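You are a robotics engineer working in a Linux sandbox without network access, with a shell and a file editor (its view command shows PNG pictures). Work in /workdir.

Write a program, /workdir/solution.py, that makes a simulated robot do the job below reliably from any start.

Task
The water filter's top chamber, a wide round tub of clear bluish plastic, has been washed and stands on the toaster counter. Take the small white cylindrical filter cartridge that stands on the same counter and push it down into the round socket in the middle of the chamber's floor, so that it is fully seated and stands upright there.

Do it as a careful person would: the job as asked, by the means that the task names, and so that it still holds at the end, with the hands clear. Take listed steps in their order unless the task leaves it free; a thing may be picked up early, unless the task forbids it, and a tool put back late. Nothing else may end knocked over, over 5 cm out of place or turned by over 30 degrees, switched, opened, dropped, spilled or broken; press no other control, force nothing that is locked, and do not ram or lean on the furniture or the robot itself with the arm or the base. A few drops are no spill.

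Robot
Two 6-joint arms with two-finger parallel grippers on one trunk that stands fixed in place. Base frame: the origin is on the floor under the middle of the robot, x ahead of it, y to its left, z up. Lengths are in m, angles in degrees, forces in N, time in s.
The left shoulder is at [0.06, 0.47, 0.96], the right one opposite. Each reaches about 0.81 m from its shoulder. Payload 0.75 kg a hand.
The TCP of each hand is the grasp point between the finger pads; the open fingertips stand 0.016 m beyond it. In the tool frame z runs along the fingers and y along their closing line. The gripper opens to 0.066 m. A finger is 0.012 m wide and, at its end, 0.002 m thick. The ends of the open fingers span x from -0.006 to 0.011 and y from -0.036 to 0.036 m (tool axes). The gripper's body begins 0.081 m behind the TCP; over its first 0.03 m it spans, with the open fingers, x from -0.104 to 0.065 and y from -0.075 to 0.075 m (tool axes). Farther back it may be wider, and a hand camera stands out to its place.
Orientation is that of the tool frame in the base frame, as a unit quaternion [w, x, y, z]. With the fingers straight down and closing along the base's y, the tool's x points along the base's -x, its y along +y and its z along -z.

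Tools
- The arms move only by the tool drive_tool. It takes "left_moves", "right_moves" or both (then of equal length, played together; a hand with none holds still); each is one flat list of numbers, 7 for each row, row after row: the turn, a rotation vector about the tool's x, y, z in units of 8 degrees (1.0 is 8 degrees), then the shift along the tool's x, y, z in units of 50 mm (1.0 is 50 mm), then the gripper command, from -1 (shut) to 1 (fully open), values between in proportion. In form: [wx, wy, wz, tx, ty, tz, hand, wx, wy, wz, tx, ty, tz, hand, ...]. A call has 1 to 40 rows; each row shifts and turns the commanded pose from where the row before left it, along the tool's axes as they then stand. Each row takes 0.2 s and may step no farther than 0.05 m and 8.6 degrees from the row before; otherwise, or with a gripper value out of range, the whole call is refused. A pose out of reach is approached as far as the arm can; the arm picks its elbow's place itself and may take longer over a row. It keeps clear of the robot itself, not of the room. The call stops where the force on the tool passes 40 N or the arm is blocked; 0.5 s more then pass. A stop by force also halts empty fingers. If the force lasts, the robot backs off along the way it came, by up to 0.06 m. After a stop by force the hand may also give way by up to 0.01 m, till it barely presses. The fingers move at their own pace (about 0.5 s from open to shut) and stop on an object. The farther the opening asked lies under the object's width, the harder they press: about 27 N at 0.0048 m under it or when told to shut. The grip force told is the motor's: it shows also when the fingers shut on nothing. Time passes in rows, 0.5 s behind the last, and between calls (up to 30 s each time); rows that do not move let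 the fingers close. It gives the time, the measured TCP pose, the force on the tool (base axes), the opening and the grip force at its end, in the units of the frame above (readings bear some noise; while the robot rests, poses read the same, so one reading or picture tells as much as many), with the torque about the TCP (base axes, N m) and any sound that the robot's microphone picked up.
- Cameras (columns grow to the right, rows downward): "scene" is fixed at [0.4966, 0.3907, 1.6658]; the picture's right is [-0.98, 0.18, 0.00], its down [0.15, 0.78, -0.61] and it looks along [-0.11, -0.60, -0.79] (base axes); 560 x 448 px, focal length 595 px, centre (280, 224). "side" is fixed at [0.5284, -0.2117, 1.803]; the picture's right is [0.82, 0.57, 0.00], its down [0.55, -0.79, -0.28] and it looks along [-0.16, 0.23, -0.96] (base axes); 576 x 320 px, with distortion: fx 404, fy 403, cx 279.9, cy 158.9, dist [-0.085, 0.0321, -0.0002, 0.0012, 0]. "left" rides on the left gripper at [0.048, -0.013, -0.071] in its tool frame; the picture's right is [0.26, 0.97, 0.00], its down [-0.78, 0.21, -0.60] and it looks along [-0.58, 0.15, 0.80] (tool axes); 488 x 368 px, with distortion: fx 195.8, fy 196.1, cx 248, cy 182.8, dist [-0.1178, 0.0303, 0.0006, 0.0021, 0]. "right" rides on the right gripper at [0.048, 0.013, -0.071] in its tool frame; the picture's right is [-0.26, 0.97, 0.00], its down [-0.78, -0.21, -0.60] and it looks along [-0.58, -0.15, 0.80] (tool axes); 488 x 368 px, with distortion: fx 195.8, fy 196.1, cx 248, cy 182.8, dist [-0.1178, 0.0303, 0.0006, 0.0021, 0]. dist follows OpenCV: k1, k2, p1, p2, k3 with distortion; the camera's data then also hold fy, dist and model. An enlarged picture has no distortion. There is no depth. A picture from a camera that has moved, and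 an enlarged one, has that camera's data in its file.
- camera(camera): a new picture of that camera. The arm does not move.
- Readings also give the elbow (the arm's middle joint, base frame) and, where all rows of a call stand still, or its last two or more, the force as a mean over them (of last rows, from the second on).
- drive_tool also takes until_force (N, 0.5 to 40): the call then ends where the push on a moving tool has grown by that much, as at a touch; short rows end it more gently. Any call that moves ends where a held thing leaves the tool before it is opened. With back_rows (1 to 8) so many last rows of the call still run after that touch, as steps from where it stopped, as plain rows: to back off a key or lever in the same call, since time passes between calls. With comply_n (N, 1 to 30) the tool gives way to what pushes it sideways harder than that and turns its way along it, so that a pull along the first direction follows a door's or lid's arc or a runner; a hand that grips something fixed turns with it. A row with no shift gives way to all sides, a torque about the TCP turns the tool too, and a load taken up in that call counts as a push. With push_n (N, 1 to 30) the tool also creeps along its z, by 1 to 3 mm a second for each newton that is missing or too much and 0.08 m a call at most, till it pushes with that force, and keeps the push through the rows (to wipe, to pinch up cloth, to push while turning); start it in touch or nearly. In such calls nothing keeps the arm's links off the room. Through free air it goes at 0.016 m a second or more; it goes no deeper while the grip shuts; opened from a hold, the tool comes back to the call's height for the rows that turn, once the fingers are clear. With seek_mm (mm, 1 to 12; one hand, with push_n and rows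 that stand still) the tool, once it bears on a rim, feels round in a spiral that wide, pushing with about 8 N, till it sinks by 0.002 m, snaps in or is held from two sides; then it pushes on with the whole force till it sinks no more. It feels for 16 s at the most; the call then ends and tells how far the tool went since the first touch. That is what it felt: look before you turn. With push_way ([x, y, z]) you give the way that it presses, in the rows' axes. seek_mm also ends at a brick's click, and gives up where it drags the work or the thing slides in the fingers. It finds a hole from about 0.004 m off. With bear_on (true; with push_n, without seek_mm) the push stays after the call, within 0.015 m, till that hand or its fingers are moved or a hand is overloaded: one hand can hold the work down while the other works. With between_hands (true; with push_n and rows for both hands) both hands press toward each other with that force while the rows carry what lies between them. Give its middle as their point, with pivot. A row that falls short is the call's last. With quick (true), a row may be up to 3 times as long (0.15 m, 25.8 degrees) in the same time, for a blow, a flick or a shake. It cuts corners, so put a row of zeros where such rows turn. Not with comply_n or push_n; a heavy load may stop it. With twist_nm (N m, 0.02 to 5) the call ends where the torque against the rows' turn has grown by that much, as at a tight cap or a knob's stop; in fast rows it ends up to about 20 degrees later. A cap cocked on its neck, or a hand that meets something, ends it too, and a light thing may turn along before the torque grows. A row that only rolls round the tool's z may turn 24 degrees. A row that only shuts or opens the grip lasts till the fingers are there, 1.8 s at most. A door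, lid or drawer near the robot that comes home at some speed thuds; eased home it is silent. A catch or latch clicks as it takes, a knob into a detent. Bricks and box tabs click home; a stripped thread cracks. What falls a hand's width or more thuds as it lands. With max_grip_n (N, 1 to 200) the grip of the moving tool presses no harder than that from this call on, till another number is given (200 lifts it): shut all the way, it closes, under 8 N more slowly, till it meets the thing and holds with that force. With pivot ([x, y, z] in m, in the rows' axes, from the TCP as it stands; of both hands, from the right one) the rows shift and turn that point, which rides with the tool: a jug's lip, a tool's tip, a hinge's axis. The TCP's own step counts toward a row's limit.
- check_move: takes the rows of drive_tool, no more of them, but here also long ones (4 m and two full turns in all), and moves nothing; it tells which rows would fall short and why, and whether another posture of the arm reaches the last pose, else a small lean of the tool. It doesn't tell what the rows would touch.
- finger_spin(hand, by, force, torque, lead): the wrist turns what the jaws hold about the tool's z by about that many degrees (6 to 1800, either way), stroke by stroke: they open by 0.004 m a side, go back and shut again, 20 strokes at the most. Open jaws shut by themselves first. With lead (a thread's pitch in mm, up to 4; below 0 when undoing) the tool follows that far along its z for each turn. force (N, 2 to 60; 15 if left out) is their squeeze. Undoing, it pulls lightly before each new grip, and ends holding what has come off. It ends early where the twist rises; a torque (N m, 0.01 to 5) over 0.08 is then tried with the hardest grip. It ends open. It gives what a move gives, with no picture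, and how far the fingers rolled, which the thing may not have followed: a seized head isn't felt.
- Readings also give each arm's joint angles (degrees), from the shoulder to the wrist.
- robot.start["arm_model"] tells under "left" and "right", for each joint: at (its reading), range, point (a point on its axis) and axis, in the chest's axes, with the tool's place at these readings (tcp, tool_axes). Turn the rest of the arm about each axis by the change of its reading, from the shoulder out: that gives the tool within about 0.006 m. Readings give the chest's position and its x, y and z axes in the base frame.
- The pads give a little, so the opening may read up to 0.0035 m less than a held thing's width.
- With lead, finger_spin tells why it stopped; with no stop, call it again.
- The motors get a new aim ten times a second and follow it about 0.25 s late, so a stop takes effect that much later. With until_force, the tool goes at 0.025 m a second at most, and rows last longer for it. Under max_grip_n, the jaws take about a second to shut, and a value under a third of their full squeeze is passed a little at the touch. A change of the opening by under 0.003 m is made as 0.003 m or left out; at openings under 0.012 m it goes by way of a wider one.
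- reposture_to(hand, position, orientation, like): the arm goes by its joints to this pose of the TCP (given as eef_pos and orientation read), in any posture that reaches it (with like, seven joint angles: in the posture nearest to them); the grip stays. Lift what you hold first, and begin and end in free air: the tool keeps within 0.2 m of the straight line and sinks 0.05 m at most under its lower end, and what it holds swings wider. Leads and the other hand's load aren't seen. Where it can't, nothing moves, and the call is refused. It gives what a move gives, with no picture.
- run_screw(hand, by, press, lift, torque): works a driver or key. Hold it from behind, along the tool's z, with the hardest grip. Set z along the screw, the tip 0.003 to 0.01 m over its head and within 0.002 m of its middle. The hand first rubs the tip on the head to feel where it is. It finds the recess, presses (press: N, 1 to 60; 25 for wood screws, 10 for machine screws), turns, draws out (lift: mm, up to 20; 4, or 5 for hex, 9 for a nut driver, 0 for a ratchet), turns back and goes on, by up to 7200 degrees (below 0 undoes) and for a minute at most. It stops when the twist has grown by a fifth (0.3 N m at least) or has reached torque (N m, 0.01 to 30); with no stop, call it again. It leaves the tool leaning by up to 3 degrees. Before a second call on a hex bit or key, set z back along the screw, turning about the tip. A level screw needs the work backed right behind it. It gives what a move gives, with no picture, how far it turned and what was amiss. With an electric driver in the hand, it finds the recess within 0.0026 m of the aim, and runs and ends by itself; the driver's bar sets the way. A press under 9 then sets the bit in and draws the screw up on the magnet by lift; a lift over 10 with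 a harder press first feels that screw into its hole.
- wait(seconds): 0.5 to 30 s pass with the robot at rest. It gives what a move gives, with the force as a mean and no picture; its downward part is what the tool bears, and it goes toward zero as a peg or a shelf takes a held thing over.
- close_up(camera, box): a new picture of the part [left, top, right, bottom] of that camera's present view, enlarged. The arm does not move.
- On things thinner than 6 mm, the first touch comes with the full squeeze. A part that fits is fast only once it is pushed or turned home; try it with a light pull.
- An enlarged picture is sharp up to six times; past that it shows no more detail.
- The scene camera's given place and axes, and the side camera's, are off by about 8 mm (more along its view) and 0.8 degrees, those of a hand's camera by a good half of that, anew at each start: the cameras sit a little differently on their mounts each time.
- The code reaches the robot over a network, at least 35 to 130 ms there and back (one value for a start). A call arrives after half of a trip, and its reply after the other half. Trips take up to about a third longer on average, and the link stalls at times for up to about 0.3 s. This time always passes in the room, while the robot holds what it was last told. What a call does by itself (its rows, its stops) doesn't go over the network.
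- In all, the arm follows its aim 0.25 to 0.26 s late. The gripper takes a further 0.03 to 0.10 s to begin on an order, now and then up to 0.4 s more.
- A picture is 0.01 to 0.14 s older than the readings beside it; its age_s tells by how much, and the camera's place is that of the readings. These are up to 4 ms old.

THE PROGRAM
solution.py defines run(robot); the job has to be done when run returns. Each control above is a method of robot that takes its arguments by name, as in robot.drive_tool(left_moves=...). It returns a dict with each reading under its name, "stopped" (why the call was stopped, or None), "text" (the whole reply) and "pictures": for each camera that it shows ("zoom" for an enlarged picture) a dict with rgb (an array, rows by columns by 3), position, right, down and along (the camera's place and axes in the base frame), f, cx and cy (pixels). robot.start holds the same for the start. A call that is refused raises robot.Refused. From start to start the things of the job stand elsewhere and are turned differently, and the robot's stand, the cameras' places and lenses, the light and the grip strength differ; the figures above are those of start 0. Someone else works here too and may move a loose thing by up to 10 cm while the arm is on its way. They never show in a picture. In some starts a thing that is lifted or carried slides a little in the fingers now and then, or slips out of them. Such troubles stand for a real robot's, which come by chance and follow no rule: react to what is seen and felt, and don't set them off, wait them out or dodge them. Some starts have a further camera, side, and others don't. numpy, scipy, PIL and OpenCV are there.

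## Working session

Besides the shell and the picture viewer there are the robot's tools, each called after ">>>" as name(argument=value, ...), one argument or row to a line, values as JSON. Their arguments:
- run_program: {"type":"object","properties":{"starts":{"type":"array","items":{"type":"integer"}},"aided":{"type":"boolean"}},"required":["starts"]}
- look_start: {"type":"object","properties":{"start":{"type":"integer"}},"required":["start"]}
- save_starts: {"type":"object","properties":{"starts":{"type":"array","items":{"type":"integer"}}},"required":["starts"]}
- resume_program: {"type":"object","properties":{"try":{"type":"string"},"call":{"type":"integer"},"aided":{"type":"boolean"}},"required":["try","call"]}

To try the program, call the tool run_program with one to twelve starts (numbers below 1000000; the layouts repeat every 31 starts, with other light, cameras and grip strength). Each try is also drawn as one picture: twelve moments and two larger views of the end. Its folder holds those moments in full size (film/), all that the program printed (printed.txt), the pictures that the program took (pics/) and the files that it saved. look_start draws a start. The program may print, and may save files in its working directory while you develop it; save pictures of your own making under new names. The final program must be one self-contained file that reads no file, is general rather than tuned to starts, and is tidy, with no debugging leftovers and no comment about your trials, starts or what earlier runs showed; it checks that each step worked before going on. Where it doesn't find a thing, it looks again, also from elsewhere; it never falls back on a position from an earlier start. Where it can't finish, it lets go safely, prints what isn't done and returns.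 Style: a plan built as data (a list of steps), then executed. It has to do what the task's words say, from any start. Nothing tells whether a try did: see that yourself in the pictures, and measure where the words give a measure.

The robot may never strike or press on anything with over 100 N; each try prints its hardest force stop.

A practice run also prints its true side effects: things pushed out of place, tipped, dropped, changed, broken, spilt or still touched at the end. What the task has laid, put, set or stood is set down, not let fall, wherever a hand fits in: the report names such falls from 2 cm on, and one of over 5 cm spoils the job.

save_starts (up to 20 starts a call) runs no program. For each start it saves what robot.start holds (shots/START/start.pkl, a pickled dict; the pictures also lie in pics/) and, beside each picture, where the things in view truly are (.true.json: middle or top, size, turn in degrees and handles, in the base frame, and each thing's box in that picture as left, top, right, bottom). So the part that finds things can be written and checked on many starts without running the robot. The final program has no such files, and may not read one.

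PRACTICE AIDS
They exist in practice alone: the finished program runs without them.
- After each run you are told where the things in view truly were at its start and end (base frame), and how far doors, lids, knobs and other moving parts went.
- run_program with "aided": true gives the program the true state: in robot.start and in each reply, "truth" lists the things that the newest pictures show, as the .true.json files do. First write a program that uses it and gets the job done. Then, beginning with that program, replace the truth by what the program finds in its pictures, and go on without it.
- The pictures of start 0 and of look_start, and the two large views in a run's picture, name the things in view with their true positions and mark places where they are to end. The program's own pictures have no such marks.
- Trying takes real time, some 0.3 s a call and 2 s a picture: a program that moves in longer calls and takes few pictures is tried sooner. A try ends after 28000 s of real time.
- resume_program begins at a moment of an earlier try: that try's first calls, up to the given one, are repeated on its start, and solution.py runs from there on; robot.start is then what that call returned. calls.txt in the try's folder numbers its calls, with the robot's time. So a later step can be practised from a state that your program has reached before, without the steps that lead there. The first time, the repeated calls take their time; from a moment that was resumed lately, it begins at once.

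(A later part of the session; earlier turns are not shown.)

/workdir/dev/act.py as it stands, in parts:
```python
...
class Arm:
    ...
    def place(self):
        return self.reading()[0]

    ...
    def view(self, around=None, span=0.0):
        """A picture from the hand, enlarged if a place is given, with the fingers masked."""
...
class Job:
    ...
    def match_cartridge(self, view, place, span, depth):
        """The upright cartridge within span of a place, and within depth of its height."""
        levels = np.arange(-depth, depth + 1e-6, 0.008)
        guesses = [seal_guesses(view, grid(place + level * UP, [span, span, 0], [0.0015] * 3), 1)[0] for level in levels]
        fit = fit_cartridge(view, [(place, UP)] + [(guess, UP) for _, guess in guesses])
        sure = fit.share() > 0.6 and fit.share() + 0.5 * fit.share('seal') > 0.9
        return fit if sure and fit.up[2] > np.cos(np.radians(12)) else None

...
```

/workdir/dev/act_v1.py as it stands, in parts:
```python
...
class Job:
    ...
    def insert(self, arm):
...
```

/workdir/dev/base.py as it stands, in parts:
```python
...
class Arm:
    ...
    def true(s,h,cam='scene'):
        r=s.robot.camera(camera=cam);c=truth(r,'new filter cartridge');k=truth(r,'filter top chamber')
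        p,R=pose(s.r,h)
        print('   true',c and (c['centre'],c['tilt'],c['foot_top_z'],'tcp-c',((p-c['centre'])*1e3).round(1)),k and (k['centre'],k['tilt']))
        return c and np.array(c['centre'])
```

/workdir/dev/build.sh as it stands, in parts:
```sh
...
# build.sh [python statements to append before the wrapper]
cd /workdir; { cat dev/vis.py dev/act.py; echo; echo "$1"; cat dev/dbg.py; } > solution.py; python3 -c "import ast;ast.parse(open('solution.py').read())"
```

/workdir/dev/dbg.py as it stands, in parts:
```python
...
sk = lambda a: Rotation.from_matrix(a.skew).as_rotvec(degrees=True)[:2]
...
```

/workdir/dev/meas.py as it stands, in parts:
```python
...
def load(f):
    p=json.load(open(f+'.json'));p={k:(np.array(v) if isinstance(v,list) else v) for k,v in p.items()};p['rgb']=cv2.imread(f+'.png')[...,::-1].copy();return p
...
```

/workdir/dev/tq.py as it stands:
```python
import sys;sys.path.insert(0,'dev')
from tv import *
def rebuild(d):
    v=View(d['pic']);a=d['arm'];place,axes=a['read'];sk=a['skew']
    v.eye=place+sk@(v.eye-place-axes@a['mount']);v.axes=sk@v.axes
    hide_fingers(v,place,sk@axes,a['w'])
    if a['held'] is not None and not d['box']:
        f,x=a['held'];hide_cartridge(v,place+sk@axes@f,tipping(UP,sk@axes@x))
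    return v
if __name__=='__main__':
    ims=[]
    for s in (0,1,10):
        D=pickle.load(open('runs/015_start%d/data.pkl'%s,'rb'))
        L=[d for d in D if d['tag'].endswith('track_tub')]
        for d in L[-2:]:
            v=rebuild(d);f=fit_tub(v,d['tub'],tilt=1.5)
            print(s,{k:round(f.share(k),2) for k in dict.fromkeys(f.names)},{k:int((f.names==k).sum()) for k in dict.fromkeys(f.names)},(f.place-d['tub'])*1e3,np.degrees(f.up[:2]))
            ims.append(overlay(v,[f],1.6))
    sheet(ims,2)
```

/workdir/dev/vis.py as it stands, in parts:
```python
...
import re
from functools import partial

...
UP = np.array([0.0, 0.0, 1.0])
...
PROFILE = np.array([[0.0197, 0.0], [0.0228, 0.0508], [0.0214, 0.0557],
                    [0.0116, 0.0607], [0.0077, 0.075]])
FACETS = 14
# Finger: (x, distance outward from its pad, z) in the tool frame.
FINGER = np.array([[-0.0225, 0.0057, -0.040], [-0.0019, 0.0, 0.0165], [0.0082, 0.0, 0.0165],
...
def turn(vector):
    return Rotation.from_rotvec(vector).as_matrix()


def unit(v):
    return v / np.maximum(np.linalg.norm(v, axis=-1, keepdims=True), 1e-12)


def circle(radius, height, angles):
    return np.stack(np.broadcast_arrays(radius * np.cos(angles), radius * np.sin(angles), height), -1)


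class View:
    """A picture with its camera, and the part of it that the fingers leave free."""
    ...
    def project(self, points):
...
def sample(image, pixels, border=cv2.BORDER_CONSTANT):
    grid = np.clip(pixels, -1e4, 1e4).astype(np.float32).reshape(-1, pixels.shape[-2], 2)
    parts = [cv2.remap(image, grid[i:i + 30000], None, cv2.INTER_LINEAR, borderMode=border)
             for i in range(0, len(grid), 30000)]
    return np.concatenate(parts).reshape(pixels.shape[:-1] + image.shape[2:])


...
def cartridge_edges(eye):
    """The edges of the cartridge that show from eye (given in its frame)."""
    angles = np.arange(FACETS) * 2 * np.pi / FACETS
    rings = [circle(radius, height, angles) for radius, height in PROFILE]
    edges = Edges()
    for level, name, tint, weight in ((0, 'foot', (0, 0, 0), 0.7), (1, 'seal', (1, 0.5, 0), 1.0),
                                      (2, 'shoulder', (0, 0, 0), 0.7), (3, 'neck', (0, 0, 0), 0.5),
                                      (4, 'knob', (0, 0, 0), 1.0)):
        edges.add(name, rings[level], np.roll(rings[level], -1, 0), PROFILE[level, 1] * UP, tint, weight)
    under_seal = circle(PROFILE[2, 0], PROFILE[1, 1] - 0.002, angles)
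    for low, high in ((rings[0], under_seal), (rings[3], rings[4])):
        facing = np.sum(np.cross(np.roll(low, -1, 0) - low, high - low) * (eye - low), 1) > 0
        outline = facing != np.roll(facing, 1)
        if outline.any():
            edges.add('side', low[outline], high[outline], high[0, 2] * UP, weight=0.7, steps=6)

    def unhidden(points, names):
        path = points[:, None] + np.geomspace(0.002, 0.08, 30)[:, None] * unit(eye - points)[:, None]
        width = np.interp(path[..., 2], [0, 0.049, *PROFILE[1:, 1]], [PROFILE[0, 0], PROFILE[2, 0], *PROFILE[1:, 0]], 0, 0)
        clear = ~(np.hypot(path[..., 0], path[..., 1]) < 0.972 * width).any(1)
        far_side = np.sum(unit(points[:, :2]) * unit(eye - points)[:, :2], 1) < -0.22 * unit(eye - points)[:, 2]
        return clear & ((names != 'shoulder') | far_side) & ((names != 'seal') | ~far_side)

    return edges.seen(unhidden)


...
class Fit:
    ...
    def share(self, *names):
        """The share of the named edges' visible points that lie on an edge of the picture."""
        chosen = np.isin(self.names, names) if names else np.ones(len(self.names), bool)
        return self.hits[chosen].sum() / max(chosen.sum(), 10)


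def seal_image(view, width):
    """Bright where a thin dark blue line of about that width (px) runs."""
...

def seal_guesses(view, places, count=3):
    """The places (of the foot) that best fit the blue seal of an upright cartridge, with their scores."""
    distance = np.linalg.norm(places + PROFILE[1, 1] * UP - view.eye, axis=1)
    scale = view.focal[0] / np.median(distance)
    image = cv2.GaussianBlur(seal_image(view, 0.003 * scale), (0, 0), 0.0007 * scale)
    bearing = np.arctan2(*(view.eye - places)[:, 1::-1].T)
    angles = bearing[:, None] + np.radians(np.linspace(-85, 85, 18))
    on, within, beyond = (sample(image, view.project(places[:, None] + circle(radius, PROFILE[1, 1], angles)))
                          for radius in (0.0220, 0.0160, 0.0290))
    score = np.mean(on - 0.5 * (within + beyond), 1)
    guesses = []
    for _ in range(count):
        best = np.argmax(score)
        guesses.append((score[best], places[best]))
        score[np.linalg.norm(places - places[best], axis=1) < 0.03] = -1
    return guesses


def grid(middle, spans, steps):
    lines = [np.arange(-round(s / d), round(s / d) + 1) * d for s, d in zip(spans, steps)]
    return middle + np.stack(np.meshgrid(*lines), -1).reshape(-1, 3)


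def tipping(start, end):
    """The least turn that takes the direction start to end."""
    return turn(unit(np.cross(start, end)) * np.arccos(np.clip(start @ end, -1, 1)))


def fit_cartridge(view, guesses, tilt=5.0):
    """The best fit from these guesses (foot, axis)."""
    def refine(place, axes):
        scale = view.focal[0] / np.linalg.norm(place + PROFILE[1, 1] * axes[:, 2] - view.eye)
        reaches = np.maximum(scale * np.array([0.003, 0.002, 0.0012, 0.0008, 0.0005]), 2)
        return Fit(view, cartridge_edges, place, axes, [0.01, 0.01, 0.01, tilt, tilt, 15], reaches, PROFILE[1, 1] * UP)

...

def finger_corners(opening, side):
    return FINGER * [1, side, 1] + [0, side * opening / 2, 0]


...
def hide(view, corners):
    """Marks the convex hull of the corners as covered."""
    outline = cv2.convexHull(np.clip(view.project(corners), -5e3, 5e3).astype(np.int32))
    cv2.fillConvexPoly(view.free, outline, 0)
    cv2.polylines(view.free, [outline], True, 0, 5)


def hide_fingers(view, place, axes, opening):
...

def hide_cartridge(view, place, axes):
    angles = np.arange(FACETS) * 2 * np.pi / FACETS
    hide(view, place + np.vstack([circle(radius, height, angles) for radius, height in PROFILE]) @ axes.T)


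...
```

```bash
cd /workdir; cat dev/bias.py; python3 dev/bias.py '02?' | tail -8; cat dev/sum.sh; cat dev/sl.py; cat dev/last.py; ls runs | tail -20; python3 - <<'E'
import pickle,glob
for r in ['022_start7','022_start9']:
    d=pickle.load(open(glob.glob('runs/%s*/data.pkl'%r)[0],'rb'))
    print(r,len(d))
    for i,x in enumerate(d):
        c=[t for t in x['truth'] if 'cartridge' in t['name']]
        if c and c[0]['tilt']>45 and x['box'] is None: print(i,x['cam'],x['tag'],c[0]['centre'],c[0]['tilt'],end=' | ')
    print(c)
E
```

```text
import re,glob,sys,numpy as np
np.set_printoptions(precision=1,suppress=True)
A=[]
for f in sorted(glob.glob('runs/%s_start*/log.txt'%sys.argv[1])):
    rows=[]
    for l in open(f):
        m=re.search(r'drive (\w) n',l)
        if m: side=m[1]
        m=re.match(r'track foot \[(.*?)\] tub \[(.*?)\].*tilt (\d+) c-k \[(.*?)\]',l)
        if m:
            ft,tub,ck=(np.array(x.split(),float) for x in (m[1],m[2],m[4]))
            if ft[2]<60 and int(m[3])<=2:
                s=1 if side=='l' else -1
                b=np.arctan2(tub[1]-470*s,tub[0]-60)+s*np.radians(13);e=ft-ck
                rows.append([e[0]*np.cos(b)+e[1]*np.sin(b),s*(-e[0]*np.sin(b)+e[1]*np.cos(b)),e[2]])
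    if rows: print(f.split('/')[1],side,len(rows),np.mean(rows,0),np.std(rows,0));A+=rows
print(np.mean(A,0),np.std(A,0))
021_start3 r 8 [-0.5  0.4  1.7] [0.9 0.7 0.3]
021_start5 l 8 [-0.8 -0.1  2.7] [0.8 0.4 0.4]
021_start9 r 2 [-0.9 -0.7  1. ] [0.3 0.2 0.2]
022_start0 l 5 [-2.2 -0.   1.8] [0.6 0.3 0.5]
022_start4 l 6 [-2.3  0.5  2.4] [0.4 0.3 0.4]
022_start5 l 5 [-1.7  0.3  2.3] [0.2 0.4 0.3]
022_start6 r 6 [-0.9 -0.3  2.1] [1.2 0.6 0.4]
[-1.3  0.2  2.1] [1.  0.7 0.6]
#!/bin/sh
# sum.sh 021 : short account of the runs
for d in /workdir/runs/$1_start*; do echo "## $(basename $d): $(grep -h '^== done' $d/log.txt | awk '{printf "%s%s ", substr($3,1,5), ($3=="pick"? "("substr($6,1,1)","$7","substr($8,1,5)")":"")}' | sed 's/sight //g; s/withd //g; s/surve //g') t=$(grep -h '^== done' $d/log.txt | tail -1 | awk '{print $5}')"
grep -h 'SETBACK\|Error\|Refused' $d/log.txt | cut -c1-150; grep -h 'stopped in' $d/log.txt | sed 's/ q \[[^]]*\]//' | cut -c1-170; done
import re,glob,sys
for f in sorted(glob.glob('runs/%s_start*/log.txt'%sys.argv[1])):
    prev=None; t=0; out=[]
    for l in open(f):
        m=re.search(r'drive \w n\d+ t([\d.]+) \[(.*?)\].* w([\d.]+)',l)
        if m: t=float(m[1]); z=float(m[2].split()[2]); w=float(m[3])
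        if m and w>55: prev=None
        m=re.match(r'held h([\d.-]+) \[(.*?)\] lean ([\d.-]+) roll ([\d.-]+).*TRUE c \[(.*?)\] tilt (\S+)',l)
        if m:
            h,le,ro=float(m[1]),float(m[3]),float(m[4]); cz=float(m[5].split()[2])
            if prev is None: out.append('| grip t%.0f h%.0f L%.0f'%(t,h,le))
            elif abs(h-prev[0])>2.2 or abs(le-prev[1])>1.5: out.append('t%.0f(z%.0f>%.0f) h%+.0f L%+.0f r%+.0f'%(t,prev[3],z,h-prev[0],le-prev[1],ro-prev[2]))
            prev=(h,le,ro,z)
    print(f.split('/')[1],' '.join(out))
import sys;sys.path.insert(0,'dev')
from tq import *
# usage: last.py run:index ...  shows the logged fit of that picture
ims=[]
for a in sys.argv[1:]:
    r,i=a.split(':');D=pickle.load(open('runs/%s/data.pkl'%r,'rb'));d=D[int(i)]
    v=rebuild(d) if d['arm'] else View(d['pic'])
    fits=[]
    for name,place,axes,share,eye,ax in d.get('fits',[])[-1:]:
        v.eye,v.axes=eye,ax
        if name=='fit_tub' and d['cart'] is not None and not d['arm']['held']: hide_cartridge(v,d['cart'],np.eye(3))
        f=Fit(v,tub_edges if name=='fit_tub' else cartridge_edges,place,axes,[1e-5]*3+[1e-3]*3,[3]);fits.append(f)
        print(a,d['tag'],name,place*1e3,np.degrees(axes[:2,2]),'%.2f'%share,{str(k):(round(float(f.share(k)),2),int((f.names==k).sum())) for k in dict.fromkeys(f.names)})
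    im=overlay(v,fits,1.4).copy();m=cv2.resize(v.free,im.shape[1::-1])<0.5;im[m]=im[m]*0.7+[0,0,70]
    ims.append(im)
sheet(ims,2)
018_start15
019_start1
020_start1
021_start0
021_start2
021_start3
021_start5
021_start7
021_start9
022_start0
022_start4
022_start5
022_start6
022_start7
022_start9
023_start13
023_start3
023_start5
023_start7
023_start9
022_start7 362
32 scene /survey/look_from_room [0.687, -0.163, 0.931] 88 | 38 side /survey/look_from_room [0.687, -0.163, 0.931] 88 | 44 scene /survey/look_from_room [0.687, -0.163, 0.931] 88 | 50 side /survey/look_from_room [0.687, -0.163, 0.931] 88 | 57 right /survey/see_cartridge [0.687, -0.163, 0.931] 88 | 64 right /survey/see_cartridge [0.687, -0.163, 0.931] 88 | 71 right /survey/see_cartridge [0.687, -0.163, 0.931] 88 | 78 left /survey/see_cartridge [0.687, -0.163, 0.931] 88 | 85 left /survey/see_cartridge [0.687, -0.163, 0.931] 88 | 92 left /survey/see_cartridge [0.687, -0.163, 0.931] 88 | 98 scene /survey/look_from_room [0.687, -0.163, 0.931] 88 | 104 side /survey/look_from_room [0.687, -0.163, 0.931] 88 | 110 scene /survey/look_from_room [0.687, -0.163, 0.931] 88 | 116 side /survey/look_from_room [0.687, -0.163, 0.931] 88 | 123 right /survey/see_cartridge [0.687, -0.163, 0.931] 88 | 130 right /survey/see_cartridge [0.687, -0.163, 0.931] 88 | 137 right /survey/see_cartridge [0.687, -0.163, 0.931] 88 | 144 left /survey/see_cartridge [0.687, -0.163, 0.931] 88 | 151 left /survey/see_cartridge [0.687, -0.163, 0.931] 88 | 158 left /survey/see_cartridge [0.687, -0.163, 0.931] 88 | 164 scene /survey/look_from_room [0.687, -0.163, 0.931] 88 | 170 side /survey/look_from_room [0.687, -0.163, 0.931] 88 | 176 scene /survey/look_from_room [0.687, -0.163, 0.931] 88 | 182 side /survey/look_from_room [0.687, -0.163, 0.931] 88 | 189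 right /survey/see_cartridge [0.687, -0.163, 0.931] 88 | 196 right /survey/see_cartridge [0.687, -0.163, 0.931] 88 | 203 right /survey/see_cartridge [0.687, -0.163, 0.931] 88 | 210 left /survey/see_cartridge [0.687, -0.163, 0.931] 88 | 217 left /survey/see_cartridge [0.687, -0.163, 0.931] 88 | 224 left /survey/see_cartridge [0.687, -0.163, 0.931] 88 | 230 scene /survey/look_from_room [0.687, -0.163, 0.931] 88 | 236 side /survey/look_from_room [0.687, -0.163, 0.931] 88 | 242 scene /survey/look_from_room [0.687, -0.163, 0.931] 88 | 248 side /survey/look_from_room [0.687, -0.163, 0.931] 88 | 255 right /survey/see_cartridge [0.687, -0.163, 0.931] 88 | 262 right /survey/see_cartridge [0.687, -0.163, 0.931] 88 | 269 right /survey/see_cartridge [0.687, -0.163, 0.931] 88 | 276 left /survey/see_cartridge [0.687, -0.163, 0.931] 88 | 283 left /survey/see_cartridge [0.687, -0.163, 0.931] 88 | 290 left /survey/see_cartridge [0.687, -0.163, 0.931] 88 | 296 scene /survey/look_from_room [0.687, -0.163, 0.931] 88 | 302 side /survey/look_from_room [0.687, -0.163, 0.931] 88 | 308 scene /survey/look_from_room [0.687, -0.163, 0.931] 88 | 314 side /survey/look_from_room [0.687, -0.163, 0.931] 88 | 321 right /survey/see_cartridge [0.687, -0.163, 0.931] 88 | 328 right /survey/see_cartridge [0.687, -0.163, 0.931] 88 | 335 right /survey/see_cartridge [0.687, -0.163, 0.931] 88 | 342 left /survey/see_cartridge [0.687, -0.163, 0.931] 88 | 349 left /survey/see_cartridge [0.687, -0.163, 0.931] 88 | 356 left /survey/see_cartridge [0.687, -0.163, 0.931] 88 | [{'name': 'new filter cartridge', 'centre': [0.687, -0.163, 0.931], 'size': [0.044, 0.044, 0.075], 'yaw': 70.0, 'tilt': 88, 'foot_top_z': [0.903, 0.96]}, {'name': 'filter cartridge socket', 'top': [0.56, 0.01, 0.918], 'size': [0.05, 0.05], 'yaw': 180.0}]
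022_start9 425
29 scene /survey/look_from_room [0.575, -0.106, 0.931] 88 | 35 side /survey/look_from_room [0.575, -0.106, 0.931] 88 | 41 scene /survey/look_from_room [0.575, -0.106, 0.931] 88 | 47 side /survey/look_from_room [0.575, -0.106, 0.931] 88 | 54 right /survey/see_cartridge [0.575, -0.106, 0.931] 88 | 61 right /survey/see_cartridge [0.575, -0.106, 0.931] 88 | 68 right /survey/see_cartridge [0.575, -0.106, 0.931] 88 | 75 left /survey/see_cartridge [0.575, -0.106, 0.931] 88 | 82 left /survey/see_cartridge [0.575, -0.106, 0.931] 88 | 89 left /survey/see_cartridge [0.575, -0.106, 0.931] 88 | 95 scene /survey/look_from_room [0.575, -0.106, 0.931] 88 | 101 side /survey/look_from_room [0.575, -0.106, 0.931] 88 | 107 scene /survey/look_from_room [0.575, -0.106, 0.931] 88 | 113 side /survey/look_from_room [0.575, -0.106, 0.931] 88 | 120 right /survey/see_cartridge [0.575, -0.106, 0.931] 88 | 127 right /survey/see_cartridge [0.575, -0.106, 0.931] 88 | 134 right /survey/see_cartridge [0.575, -0.106, 0.931] 88 | 141 left /survey/see_cartridge [0.575, -0.106, 0.931] 88 | 148 left /survey/see_cartridge [0.575, -0.106, 0.931] 88 | 155 left /survey/see_cartridge [0.575, -0.106, 0.931] 88 | 161 scene /survey/look_from_room [0.575, -0.106, 0.931] 88 | 167 side /survey/look_from_room [0.575, -0.106, 0.931] 88 | 173 scene /survey/look_from_room [0.575, -0.106, 0.931] 88 | 179 side /survey/look_from_room [0.575, -0.106, 0.931] 88 | 186 right /survey/see_cartridge [0.575, -0.106, 0.931] 88 | 193 right /survey/see_cartridge [0.575, -0.106, 0.931] 88 | 200 right /survey/see_cartridge [0.575, -0.106, 0.931] 88 | 207 left /survey/see_cartridge [0.575, -0.106, 0.931] 88 | 214 left /survey/see_cartridge [0.575, -0.106, 0.931] 88 | 221 left /survey/see_cartridge [0.575, -0.106, 0.931] 88 |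 227 scene /survey/look_from_room [0.575, -0.106, 0.931] 88 | 233 side /survey/look_from_room [0.575, -0.106, 0.931] 88 | 239 scene /survey/look_from_room [0.575, -0.106, 0.931] 88 | 245 side /survey/look_from_room [0.575, -0.106, 0.931] 88 | 252 right /survey/see_cartridge [0.575, -0.106, 0.931] 88 | 259 right /survey/see_cartridge [0.575, -0.106, 0.931] 88 | 266 right /survey/see_cartridge [0.575, -0.106, 0.931] 88 | 273 left /survey/see_cartridge [0.575, -0.106, 0.931] 88 | 280 left /survey/see_cartridge [0.575, -0.106, 0.931] 88 | 287 left /survey/see_cartridge [0.575, -0.106, 0.931] 88 | 293 scene /survey/look_from_room [0.575, -0.106, 0.931] 88 | 299 side /survey/look_from_room [0.575, -0.106, 0.931] 88 | 305 scene /survey/look_from_room [0.575, -0.106, 0.931] 88 | 311 side /survey/look_from_room [0.575, -0.106, 0.931] 88 | 318 right /survey/see_cartridge [0.575, -0.106, 0.931] 88 | 325 right /survey/see_cartridge [0.575, -0.106, 0.931] 88 | 332 right /survey/see_cartridge [0.575, -0.106, 0.931] 88 | 339 left /survey/see_cartridge [0.575, -0.106, 0.931] 88 | 346 left /survey/see_cartridge [0.575, -0.106, 0.931] 88 | 353 left /survey/see_cartridge [0.575, -0.106, 0.931] 88 | 359 scene /survey/look_from_room [0.575, -0.106, 0.931] 88 | 365 side /survey/look_from_room [0.575, -0.106, 0.931] 88 | 371 scene /survey/look_from_room [0.575, -0.106, 0.931] 88 | 377 side /survey/look_from_room [0.575, -0.106, 0.931] 88 | 384 right /survey/see_cartridge [0.575, -0.106, 0.931] 88 | 391 right /survey/see_cartridge [0.575, -0.106, 0.931] 88 | 398 right /survey/see_cartridge [0.575, -0.106, 0.931] 88 | 405 left /survey/see_cartridge [0.575, -0.106, 0.931] 88 | 412 left /survey/see_cartridge [0.575, -0.106, 0.931] 88 | 419 left /survey/see_cartridge [0.575, -0.106, 0.931] 88 | [{'name':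 'new filter cartridge', 'centre': [0.575, -0.106, 0.931], 'size': [0.044, 0.044, 0.075], 'yaw': 154.0, 'tilt': 88, 'foot_top_z': [0.908, 0.955]}, {'name': 'filter cartridge socket', 'top': [0.61, 0.01, 0.918], 'size': [0.05, 0.05], 'yaw': -180.0}]
```

```bash
cd /workdir; python3 - <<'E'
import json,glob,numpy as np
for s in range(20):
    f=glob.glob('shots/%d/pics/*scene*.true.json'%s) or glob.glob('shots/%d/**/*scene*.true.json'%s,recursive=True)
    if not f: print(s,'none'); continue
    t=json.load(open(f[0]))
    if isinstance(t,dict): t=t.get('things',t)
    c=[x for x in t if 'cartridge' in x['name']]; k=[x for x in t if 'chamber' in x['name']]
    if not c or not k: print(s,'missing'); continue
    c=np.array(c[0]['centre']);k=np.array(k[0]['centre'])
    R=np.array([.06,-.47]);L=np.array([.06,.47])
    print(s,k[:2].round(3),c[:2].round(3),'cart dR %.3f dL %.3f'%(np.linalg.norm(c[:2]-R),np.linalg.norm(c[:2]-L)),'tub dR %.3f dL %.3f'%(np.linalg.norm(k[:2]-R),np.linalg.norm(k[:2]-L)))
print([ (x['name'],x.get('centre'),x.get('size')) for x in t])
E
```

```text
0 [0.56 0.06] [ 0.488 -0.163] cart dR 0.527 dL 0.764 tub dR 0.729 dL 0.647
1 missing
2 [0.56 0.01] [ 0.614 -0.17 ] cart dR 0.630 dL 0.846 tub dR 0.693 dL 0.679
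3 [0.56 0.01] [ 0.468 -0.134] cart dR 0.529 dL 0.729 tub dR 0.693 dL 0.679
4 [0.56 0.06] [ 0.505 -0.16 ] cart dR 0.542 dL 0.771 tub dR 0.729 dL 0.647
5 [0.66 0.11] [ 0.681 -0.155] cart dR 0.696 dL 0.881 tub dR 0.835 dL 0.700
6 missing
7 [0.56 0.01] [ 0.569 -0.171] cart dR 0.590 dL 0.819 tub dR 0.693 dL 0.679
8 [0.56 0.06] [ 0.609 -0.225] cart dR 0.601 dL 0.886 tub dR 0.729 dL 0.647
9 missing
10 [0.56 0.01] [ 0.453 -0.135] cart dR 0.516 dL 0.721 tub dR 0.693 dL 0.679
11 [0.61 0.01] [ 0.555 -0.151] cart dR 0.589 dL 0.794 tub dR 0.730 dL 0.717
12 [0.56 0.01] [ 0.648 -0.183] cart dR 0.654 dL 0.879 tub dR 0.693 dL 0.679
13 [ 0.51 -0.04] [ 0.641 -0.192] cart dR 0.644 dL 0.881 tub dR 0.622 dL 0.680
14 [0.61 0.16] [ 0.569 -0.126] cart dR 0.614 dL 0.784 tub dR 0.836 dL 0.631
15 [ 0.51 -0.04] [ 0.498 -0.314] cart dR 0.465 dL 0.898 tub dR 0.622 dL 0.680
16 [0.56 0.01] [ 0.651 -0.176] cart dR 0.660 dL 0.876 tub dR 0.693 dL 0.679
17 missing
18 [0.56 0.06] [ 0.503 -0.107] cart dR 0.573 dL 0.727 tub dR 0.729 dL 0.647
19 missing
[('new filter cartridge', [0.545, -0.174, 0.947], [0.044, 0.044, 0.075]), ('filter cartridge socket', None, [0.05, 0.05]), ('microwave popcorn button', [0.63, 0.377, 1.045], None), ('microwave potato button', [0.63, 0.351, 1.045], None), ('microwave one minute button', [0.63, 0.377, 1.021], None), ('microwave two minute button', [0.63, 0.351, 1.021], None), ('microwave drink button', [0.63, 0.325, 1.045], None), ('microwave four minute button', [0.63, 0.377, 0.998], None), ('microwave three minute button', [0.63, 0.325, 1.021], None), ('microwave five minute button', [0.63, 0.351, 0.998], None), ('microwave plus ten seconds button', [0.63, 0.377, 0.974], None), ('microwave six minute button', [0.63, 0.325, 0.998], None), ('microwave plus thirty seconds button',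 [0.63, 0.351, 0.974], None), ('microwave door', [0.642, 0.594, 0.995], None), ('microwave stop button', [0.63, 0.377, 0.946], None), ('microwave plus sixty seconds button', [0.63, 0.325, 0.974], None)]
```

```bash
cd /workdir; python3 - <<'E'
import pickle,glob,cv2,numpy as np
ims=[]
for r,idx in [('022_start7',[32,57,64]),('022_start9',[29,54,61])]:
    d=pickle.load(open(glob.glob('runs/%s*/data.pkl'%r)[0],'rb'))
    ims.append(np.hstack([cv2.resize(d[i]['pic']['rgb'],(560,448) if d[i]['cam']=='scene' else (594,448)) for i in idx]))
cv2.imwrite('m.png',np.vstack(ims)[...,::-1])
E
cat dev/tq.py; grep -h -B12 -A3 'SETBACK' runs/022_start7/log.txt | head -40 | cut -c1-200
```

```text
import sys;sys.path.insert(0,'dev')
from tv import *
def rebuild(d):
    v=View(d['pic']);a=d['arm'];place,axes=a['read'];sk=a['skew']
    v.eye=place+sk@(v.eye-place-axes@a['mount']);v.axes=sk@v.axes
    hide_fingers(v,place,sk@axes,a['w'])
    if a['held'] is not None and not d['box']:
        f,x=a['held'];hide_cartridge(v,place+sk@axes@f,tipping(UP,sk@axes@x))
    return v
if __name__=='__main__':
    ims=[]
    for s in (0,1,10):
        D=pickle.load(open('runs/015_start%d/data.pkl'%s,'rb'))
        L=[d for d in D if d['tag'].endswith('track_tub')]
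        for d in L[-2:]:
            v=rebuild(d);f=fit_tub(v,d['tub'],tilt=1.5)
            print(s,{k:round(f.share(k),2) for k in dict.fromkeys(f.names)},{k:int((f.names==k).sum()) for k in dict.fromkeys(f.names)},(f.place-d['tub'])*1e3,np.degrees(f.up[:2]))
            ims.append(overlay(v,[f],1.6))
    sheet(ims,2)
see_cart [ 613.1 -156.7  916.9] [0.5 0.3] [-0.1  2.2] fo0.45 se1.00 sh1.00 ne0.90 kn0.90 si0.94 all0.90 TRUE c [ 619. -165.  947.] tilt 0 c-k [  59. -175.    0.]
  drive r n3 t38.0 [ 608.  -156.6  962.5] [20.7 44.1  0.3] D518 F [-14.1, -9.8, 0.0] w65.9 q [ -34.   36. -133.]   
see_cart [ 613.1 -156.6  916.1] [-0.  0.] [-0.1  2.2] fo0.10 se1.00 sh0.96 ne0.96 kn0.88 si0.86 all0.91 TRUE c [ 619. -165.  947.] tilt 0 c-k [  59. -175.    0.]
  drive r n1 t39.3 [ 609.  -156.7  960.8] [20.6 44.1  0.2] D518 F [-17.6, -13.9, -2.6] w65.9 q [ -34.   36. -133.]   
see_cart [ 613.  -156.8  916. ] [0.2 0.1] [-0.1  2.2] fo0.10 se0.89 sh1.00 ne1.00 kn0.86 si1.00 all0.93 TRUE c [ 619. -165.  947.] tilt 0 c-k [  59. -175.    0.]
  drive r n2 t41.5 [ 609.3 -156.6  961. ] [20.6 44.2  0.2] D518 F [-12.2, -7.0, -0.7] w41.6 q [ -34.   36. -133.]   
held h43.6 [ 1.1 -0.5  1.1] lean 44.4 roll 0.1 se1.00 sh1.00 ne0.96 kn0.92 si0.80 all0.96 TRUE c [ 620. -165.  948.] tilt 0 c-k [  60. -175.    1.]
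== done pick t 41.5 right 44 0.04260694987287758
  drive r n3 t43.0 [ 608.7 -157.3  968.1] [20.7 42.8 -0.4] D524 F [-9.2, -7.5, -7.9] w41.6 q [ -31.   39. -136.]   
  drive r n2 t44.5 [ 610.6 -156.1  980. ] [21.2 43.1 -0.4] D530 F [-4.9, -4.5, -9.4] w42.4 q [ -30.   40. -137.]   
held h58.9 [-1.9 -0.3 -1.9] lean 44.3 roll 0.6 fo0.30 se1.00 sh0.94 ne0.89 kn0.95 si0.93 all0.91 TRUE c [ 624. -163.  950.] tilt 1 c-k [  64. -173.    3.]
  drive r n11 t47.6 [ 612.9 -154.6 1037.6] [20.6 43.6 -0.8] D550 F [-9.0, -7.4, -4.0] w0.0 q [ -26.   49. -144.] stopped in row 6 (right hand): the held thing left the tool; the commanded pose is now 
!! SETBACK /lift the right arm was stopped: stopped in row 6 (right hand): the held thing left the tool; the commanded pose is now the measured one
  drive r n8 t49.9 [ 577.4 -159.3 1088.4] [21.8 42.9 -1.3] D548 F [12.4, 9.1, -0.9] w0.0 q [ -26.   56. -145.]   
  drive r n2 t50.9 [ 573.3 -161.2 1103.3] [21.8 43.6 -0.7] D548 F [17.0, 12.5, 3.3] w0.0 q [ -25.   56. -145.]   
  drive r n2 t52.4 [ 572.4 -161.  1102.9] [22.  43.7 -0.6] D548 F [17.5, 13.5, 5.4] w65.9 q [ -25.   56. -145.]   
--
  drive r n4 t69.3 [ 614.1 -146.2  966.3] [17.  45.   0.5] D523 F [-4.8, -2.2, 2.7] w65.9 q [ -30.   34. -139.]   
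see_cart [ 616.5 -147.1  916.3] [ 0.3 -0.1] [-0.   2.3] se1.00 sh0.96 ne0.92 kn0.95 si1.00 all0.96 TRUE c [ 623. -155.  947.] tilt 0 c-k [  63. -165.    0.]
  drive r n1 t70.6 [ 613.  -147.7  961.8] [17.  44.2  0.4] D522 F [3.7, 4.5, 4.7] w65.9 q [ -29.   34. -140.]   
see_cart [ 616.7 -147.2  915.9] [ 0.2 -0.1] [-0.   2.3] fo0.10 se1.00 sh1.00 ne1.00 kn0.90 si1.00 all0.97 TRUE c [ 623. -155.  947.] tilt 0 c-k [  63. -165.    0.]
  drive r n2 t72.3 [ 612.7 -148.1  960.8] [16.9 44.1  0.3] D522 F [2.0, 1.3, 3.7] w41.6 q [ -29.   34. -140.]   
held h43.0 [ 1.1 -0.4  1.1] lean 44.3 roll 0.0 se1.00 sh1.00 ne0.92 kn0.95 si0.60 all0.96 TRUE c [ 623. -156.  947.] tilt 0 c-k [  63. -166.    0.]
== done pick t 72.3 right 44 0.04260694987287758
  drive r n3 t73.7 [ 610.3 -150.8  965.2] [16.7 41.9 -0.9] D527 F [-10.8, -7.3, -7.5] w41.6 q [ -27.   38. -143.]   
  drive r n2 t74.8 [ 611.9 -150.2  970. ] [16.9 42.5 -0.8] D528 F [-1.1, -1.6, -9.6] w41.6 q [ -27.   38. -143.]   
  drive r n2 t75.9 [ 613.9 -147.1  986.9] [16.9 44.1  0.2] D531 F [-0.6, -0.8, -9.0] w41.6 q [ -26.   38. -144.]   
held h43.1 [ 1.  -0.4  1. ] lean 43.8 roll 0.2 se0.92 sh0.94 ne0.96 kn0.97 si0.60 all0.96 TRUE c [ 624. -154.  973.] tilt 0 c-k [  64. -164.   26.]
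  drive r n9 t79.1 [ 615.4 -146.8 1091.4] [17.1 45.6  0.4] D569 F [0.6, -0.1, -1.6] w0.0 q [ -20.   54. -152.] stopped in row 9 (right hand): the held thing left the tool; the commanded pose is now th
!! SETBACK /lift the right arm was stopped: stopped in row 9 (right hand): the held thing left the tool; the commanded pose is now the measured one
  drive r n5 t80.8 [ 580.2 -155.6 1088.9] [18.1 44.4 -0.2] D542 F [21.9, 15.6, 8.1] w0.0 q [ -23.   51. -148.]   
  drive r n2 t81.8 [ 576.  -155.5 1101.5] [18.5 45.6  0.3] D542 F [15.5, 11.2, 2.8] w0.0 q [ -23.   51. -148.]   
  drive r n2 t83.3 [ 574.6 -155.  1103.2] [18.3 45.7  0.6] D541 F [7.3, 5.0, -1.7] w65.9 q [ -23.   51. -148.]   
--
see_cart False False [-0.   2.3] fo0.50 se0.23 sh0.15 ne0.42 kn0.12 si0.35 all0.28 TRUE c [ 687. -163.  931.] tilt 88 c-k [ 127. -173.  -16.]
  drive r n11 t116.8 [ 451.1  -44.7 1142.5] [17.3 58.4 -0.6] D502 F [-9.4, -15.7, -9.3] w65.9 q [ -38.   38. -137.]   
see_cart False False [-0.   2.3] fo0.41 se0.32 sh0.54 ne0.62 kn0.45 si0.42 all0.46 TRUE c [ 687. -163.  931.] tilt 88 c-k [ 127. -173.  -16.]
  drive r n15 t124.4 [ 290.5 -446.5 1156.2] [25.  58.1  0.6] D312 F [5.6, 4.4, 7.6] w65.9 q [ -56.   77. -109.]   
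  drive l n28 t130.8 [ 298.   330.6 1170.8] [25.4  0.1  0.3] D495 F [-9.1, 5.0, -11.3] w65.9 q [  -0.  110. -154.]   
  drive l n5 t132.4 [ 303.2  327.3 1227.4] [25.  29.1  0.2] D485 F [7.6, -5.7, 13.6] w65.9 q [ -17.   94. -148.]   
```

View /workdir/m.png

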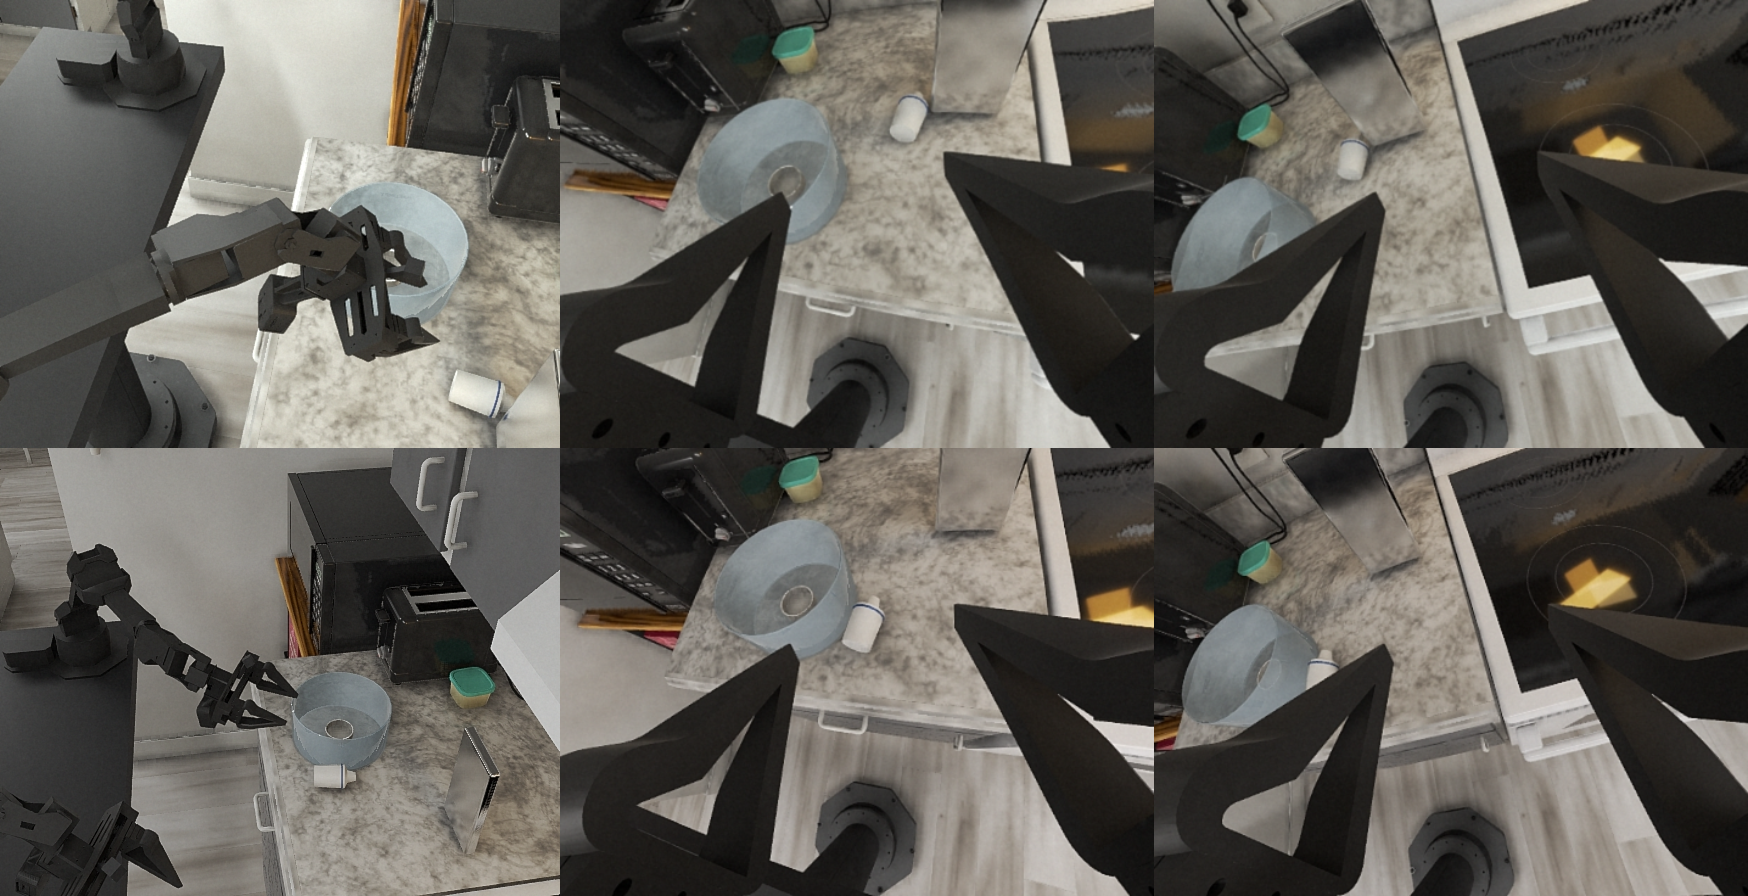

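```bash
cd /workdir; cp dev/act.py dev/act_v3.py; cp dev/vis.py dev/vis_v3.py; python3 - <<'E'
s=open('dev/vis.py').read()
a=s.index('def seal_guesses'); b=s.index('def grid(')
s=s[:a]+'''def seal_guesses(view, middles, directions, count):
    """The middles and axes, of those given, that best fit the cartridge's blue seal."""
    scale = view.focal[0] / np.median(np.linalg.norm(middles - view.eye, axis=1))
    image = cv2.GaussianBlur(seal_image(view, 0.003 * scale), (0, 0), 0.0007 * scale)
    nearby = sample(cv2.blur(image, (int(0.05 * scale),) * 2), view.project(middles[:, None]))[:, 0]
    middles = middles[np.argsort(-nearby)[:25000]]
    scores = []
    for axis in directions:
        axes = tipping(UP, axis)
        bearing = np.arctan2(*((view.eye - middles) @ axes)[:, 1::-1].T)
        ring = circle(1, 0, bearing[:, None] + np.radians(np.linspace(-85, 85, 18))) @ axes.T
        on, below, above = (sample(image, view.project(middles[:, None] + radius * ring + along * axis))
                            for radius, along in ((0.022, 0), (0.016, 0.002), (0.029, -0.002)))
        scores.append(np.mean(on - 0.5 * (below + above), 1))
    scores, guesses = np.array(scores), []
    for _ in range(count):
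        direction, best = np.unravel_index(np.argmax(scores), scores.shape)
        guesses.append((middles[best], directions[direction]))
        scores[:, np.linalg.norm(middles - middles[best], axis=1) < 0.03] = -1
    return guesses


'''+s[b:]
a=s.index('def finger_corners')
s=s[:a]+'''def match_cartridge(view, seal, axis, span, depth):
    """The cartridge, standing or lying as the axis does, with its seal within span and depth of a place."""
    directions = [axis] if stands(axis) else [yaw(angle) @ axis for angle in range(-24, 25, 6)]
    guesses = [(seal, axis)]
    for level in np.arange(-depth, depth + 1e-6, 0.008):
        (middle, direction), = seal_guesses(view, grid(seal + level * UP, [span, span, 0], [0.0015] * 3), directions, 1)
        guesses += [(middle, yaw(angle) @ direction) for angle in ((0,) if stands(axis) else (0, 180))]
    fit = fit_cartridge(view, [(middle - SEAL * direction, direction) for middle, direction in guesses])
    sure = fit.share() > 0.6 and fit.share() + 0.5 * fit.share('seal') > 0.9
    return fit if sure and abs(np.arccos(fit.up[2]) - np.arccos(axis[2])) < np.radians(12) else None


'''+s[a:]
s=s.replace("FACETS = 14\n","SEAL = PROFILE[1, 1]\nFACETS = 14\n")
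s=s.replace("PROFILE[1, 1] - 0.002","SEAL - 0.002").replace("place + PROFILE[1, 1] * axes","place + SEAL * axes").replace("reaches, PROFILE[1, 1] * UP","reaches, SEAL * UP")
s=s.replace('''def unit(v):''','''def yaw(degrees):
    return turn(np.radians(degrees) * UP)


def stands(axis):
    return axis[2] > 0.7


def unit(v):''')
s=s.replace("from functools import partial","from functools import lru_cache, partial")
s=s.replace("def hide_cartridge(view, place, axes):\n    angles = np.arange(FACETS) * 2 * np.pi / FACETS\n    hide(view, place + np.vstack([circle(radius, height, angles) for radius, height in PROFILE]) @ axes.T)",
"def cartridge_corners(foot, axis):\n    angles = np.arange(FACETS) * 2 * np.pi / FACETS\n    return foot + np.vstack([circle(radius, height, angles) for radius, height in PROFILE]) @ tipping(UP, axis).T")
open('dev/vis.py','w').write(s)
E
cat dev/tv.py | head -40
cat > dev/tl.py <<'E'
import sys,time,pickle,glob;sys.path.insert(0,'dev')
exec(open('dev/vis.py').read())
np.set_printoptions(precision=3,suppress=True)
LY=np.array([np.cos(np.radians(2)),0,np.sin(np.radians(2))])
for r,idx in [('022_start7',[32,38,57,64,71,78,85]),('022_start9',[29,35,54,61,68,75,82])]:
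    D=pickle.load(open(glob.glob('runs/%s*/data.pkl'%r)[0],'rb'))
    for i in idx:
        d=D[i];v=View(d['pic'])
        if d['arm']:
            a=d['arm'];place,axes=a['read'];sk=a['skew']
            v.eye=place+sk@(v.eye-place-axes@a['mount']);v.axes=sk@v.axes
            hide_fingers(v,place,sk@axes,a['w'])
        c=np.array([t for t in d['truth'] if 'cartridge' in t['name']][0]['centre'])
        m=grid(np.array([0.62,0,0.91+0.022]),[0.3,0.55,0],[0.002]*3)
        px=v.project(m);m=m[(px>0).all(1)&(px<v.rgb.shape[1::-1]).all(1)]
        t=time.time();g=seal_guesses(v,m,[yaw(a)@LY for a in range(0,180,15)],4)
        print(r,i,d['cam'],'%.1fs'%(time.time()-t),[(int(1e3*np.linalg.norm(x-c)),int(np.degrees(np.arctan2(a[1],a[0])))) for x,a in g],end=' ')
        for x,a in g:
            if np.linalg.norm(x-c)<0.05:
                t=time.time();f=match_cartridge(v,x,a,0.03,0.024);print('%.1fs'%(time.time()-t),f and (f.place+0.0375*f.up-c,f.up,round(f.share(),2)),end='')
        print()
E
python3 dev/tl.py
```

```text
import sys,pickle,time;sys.path.insert(0,'dev')
from vis import *
from base import truth,quat
np.set_printoptions(precision=1,suppress=True,linewidth=200)
def overlay(view,fits,k=2,crop=None):
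    im=cv2.resize(view.rgb,None,fx=k,fy=k,interpolation=cv2.INTER_CUBIC)
    for f in fits:
        e,found,n,st,sh,err=f.debug
        uv=(view.project(f.place+e.points@f.axes.T)+0.5)*k
        for q,s,h in zip(uv,sh,(np.abs(err)<1.2)&(st>0.012)):
            if s: cv2.circle(im,(int(q[0]),int(q[1])),1,(0,255,0) if h else (255,0,0),-1)
    if crop:
        c=uv.mean(0).astype(int);im=np.pad(im,((crop,crop),(crop,crop),(0,0)));c=np.clip(c,0,[im.shape[1]-2*crop,im.shape[0]-2*crop]);im=im[c[1]:c[1]+2*crop,c[0]:c[0]+2*crop]
    return im
def sheet(ims,cols,out='m.png',w=None):
    if w: ims=[cv2.resize(i,(w,int(w*i.shape[0]/i.shape[1])),interpolation=cv2.INTER_AREA) for i in ims]
    H=max(i.shape[0] for i in ims);W=max(i.shape[1] for i in ims);ims=[np.pad(i,((0,H-i.shape[0]),(0,W-i.shape[1]),(0,0))) for i in ims]
    while len(ims)%cols: ims.append(ims[0]*0)
    cv2.imwrite(out,np.vstack([np.hstack(ims[i:i+cols]) for i in range(0,len(ims),cols)])[...,::-1])
if __name__=='__main__':
    ims=[]
    for s in (0,2,6,13):
        D=pickle.load(open('runs/011_start%d/data.pkl'%s,'rb'))
        for x in D['shots']:
            if x['tag'] not in ('far','near','close','at'): continue
            v=View(x['pic']);c=np.array(truth(x,'new filter cartridge')['centre']);c[2]=0.91;t=time.time()
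            g=seal_guesses(v,grid(c,[0.04,0.04,0.018],[0.002,0.002,0.006]))
            f=fit_cartridge(v,g[0][1])
            print(s,x['tag'],'zoom' if x['box'] else '    ',['%.2f'%a for a,b in g],(g[0][1]-c)*1e3,(f.place+0.05*f.up-c-0.05*UP)*1e3,np.degrees(f.up[:2]),'%.2f %.2f %.2f %.2f'%(f.share(),f.share('seal'),f.share('knob'),time.time()-t))
            if x['box']: ims.append(overlay(v,[f],2,180 ))
    sheet(ims,4)
022_start7 32 scene 1.5s [(15, 165), (39, 150), (21, 45), (709, 59)] 0.8s (array([-0.008, -0.018,  0.032]), array([ 0.983, -0.171, -0.066]), np.float64(0.76))0.8s (array([-0.009, -0.02 ,  0.037]), array([ 0.983, -0.174, -0.065]), np.float64(0.75))0.8s None
022_start7 38 side 1.5s [(18, 165), (39, 135), (49, 45), (221, 105)] 0.7s (array([ 0.002, -0.004,  0.013]), array([ 0.98 , -0.168,  0.102]), np.float64(0.86))0.7s (array([ 0.007, -0.014, -0.017]), array([ 0.964, -0.265,  0.006]), np.float64(0.85))0.8s (array([ 0.047, -0.042, -0.029]), array([-0.668, -0.739,  0.087]), np.float64(0.75))
022_start7 57 right 1.5s [(13, 165), (22, 105), (33, 59), (58, 75)] 0.7s (array([-0.012,  0.017,  0.008]), array([ 0.984, -0.177, -0.003]), np.float64(0.89))0.7s None0.8s (array([-0.007, -0.031,  0.03 ]), array([ 0.6  ,  0.797, -0.07 ]), np.float64(0.61))
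022_start7 64 right 1.4s [(11, 165), (365, 135), (363, 75), (51, 89)] 0.7s (array([-0.018,  0.009,  0.011]), array([ 0.966, -0.243,  0.086]), np.float64(0.74))
022_start7 71 right 1.5s [(15, 165), (45, 45), (373, 150), (329, 45)] 0.7s (array([-0.004,  0.017,  0.004]), array([ 0.975, -0.223, -0.002]), np.float64(0.91))0.8s None
022_start7 78 left 1.6s [(66, 165), (122, 75), (455, 105), (499, 119)] 
022_start7 85 left 1.4s [(237, 75), (531, 29), (229, 135), (502, 150)] 
022_start9 29 scene 1.5s [(16, 165), (473, 105), (469, 59), (30, 45)] 0.8s (array([ 0.006,  0.004, -0.001]), array([ 0.982, -0.187,  0.022]), np.float64(0.9))0.7s None
022_start9 35 side 1.4s [(453, 150), (448, 165), (15, 165), (404, 165)] 0.7s (array([ 0.01 ,  0.   , -0.021]), array([ 0.96 , -0.267, -0.082]), np.float64(0.84))
022_start9 54 right 1.4s [(15, 165), (15, 135), (50, 89), (42, 45)] 0.8s (array([-0.004,  0.015,  0.005]), array([ 0.988, -0.151,  0.017]), np.float64(0.9))0.8s (array([-0.006,  0.015,  0.007]), array([ 0.989, -0.147,  0.013]), np.float64(0.88))0.7s (array([-0.019,  0.013,  0.026]), array([ 0.952,  0.293, -0.086]), np.float64(0.67))
022_start9 61 right 1.3s [(9, 165), (36, 45), (29, 105), (57, 119)] 0.7s (array([-0.005,  0.031, -0.018]), array([ 0.989, -0.148,  0.028]), np.float64(0.92))0.7s (array([-0.007,  0.042, -0.022]), array([ 0.745,  0.66 , -0.098]), np.float64(0.76))0.7s (array([ 0.012, -0.016,  0.015]), array([ 0.078,  0.996, -0.053]), np.float64(0.75))
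022_start9 68 right 1.3s [(505, 165), (405, 119), (574, 119), (496, 119)] 
022_start9 75 left 1.5s [(212, 75), (364, 119), (226, 135), (445, 119)] 
022_start9 82 left 1.5s [(200, 75), (474, 135), (492, 105), (361, 75)] 
```

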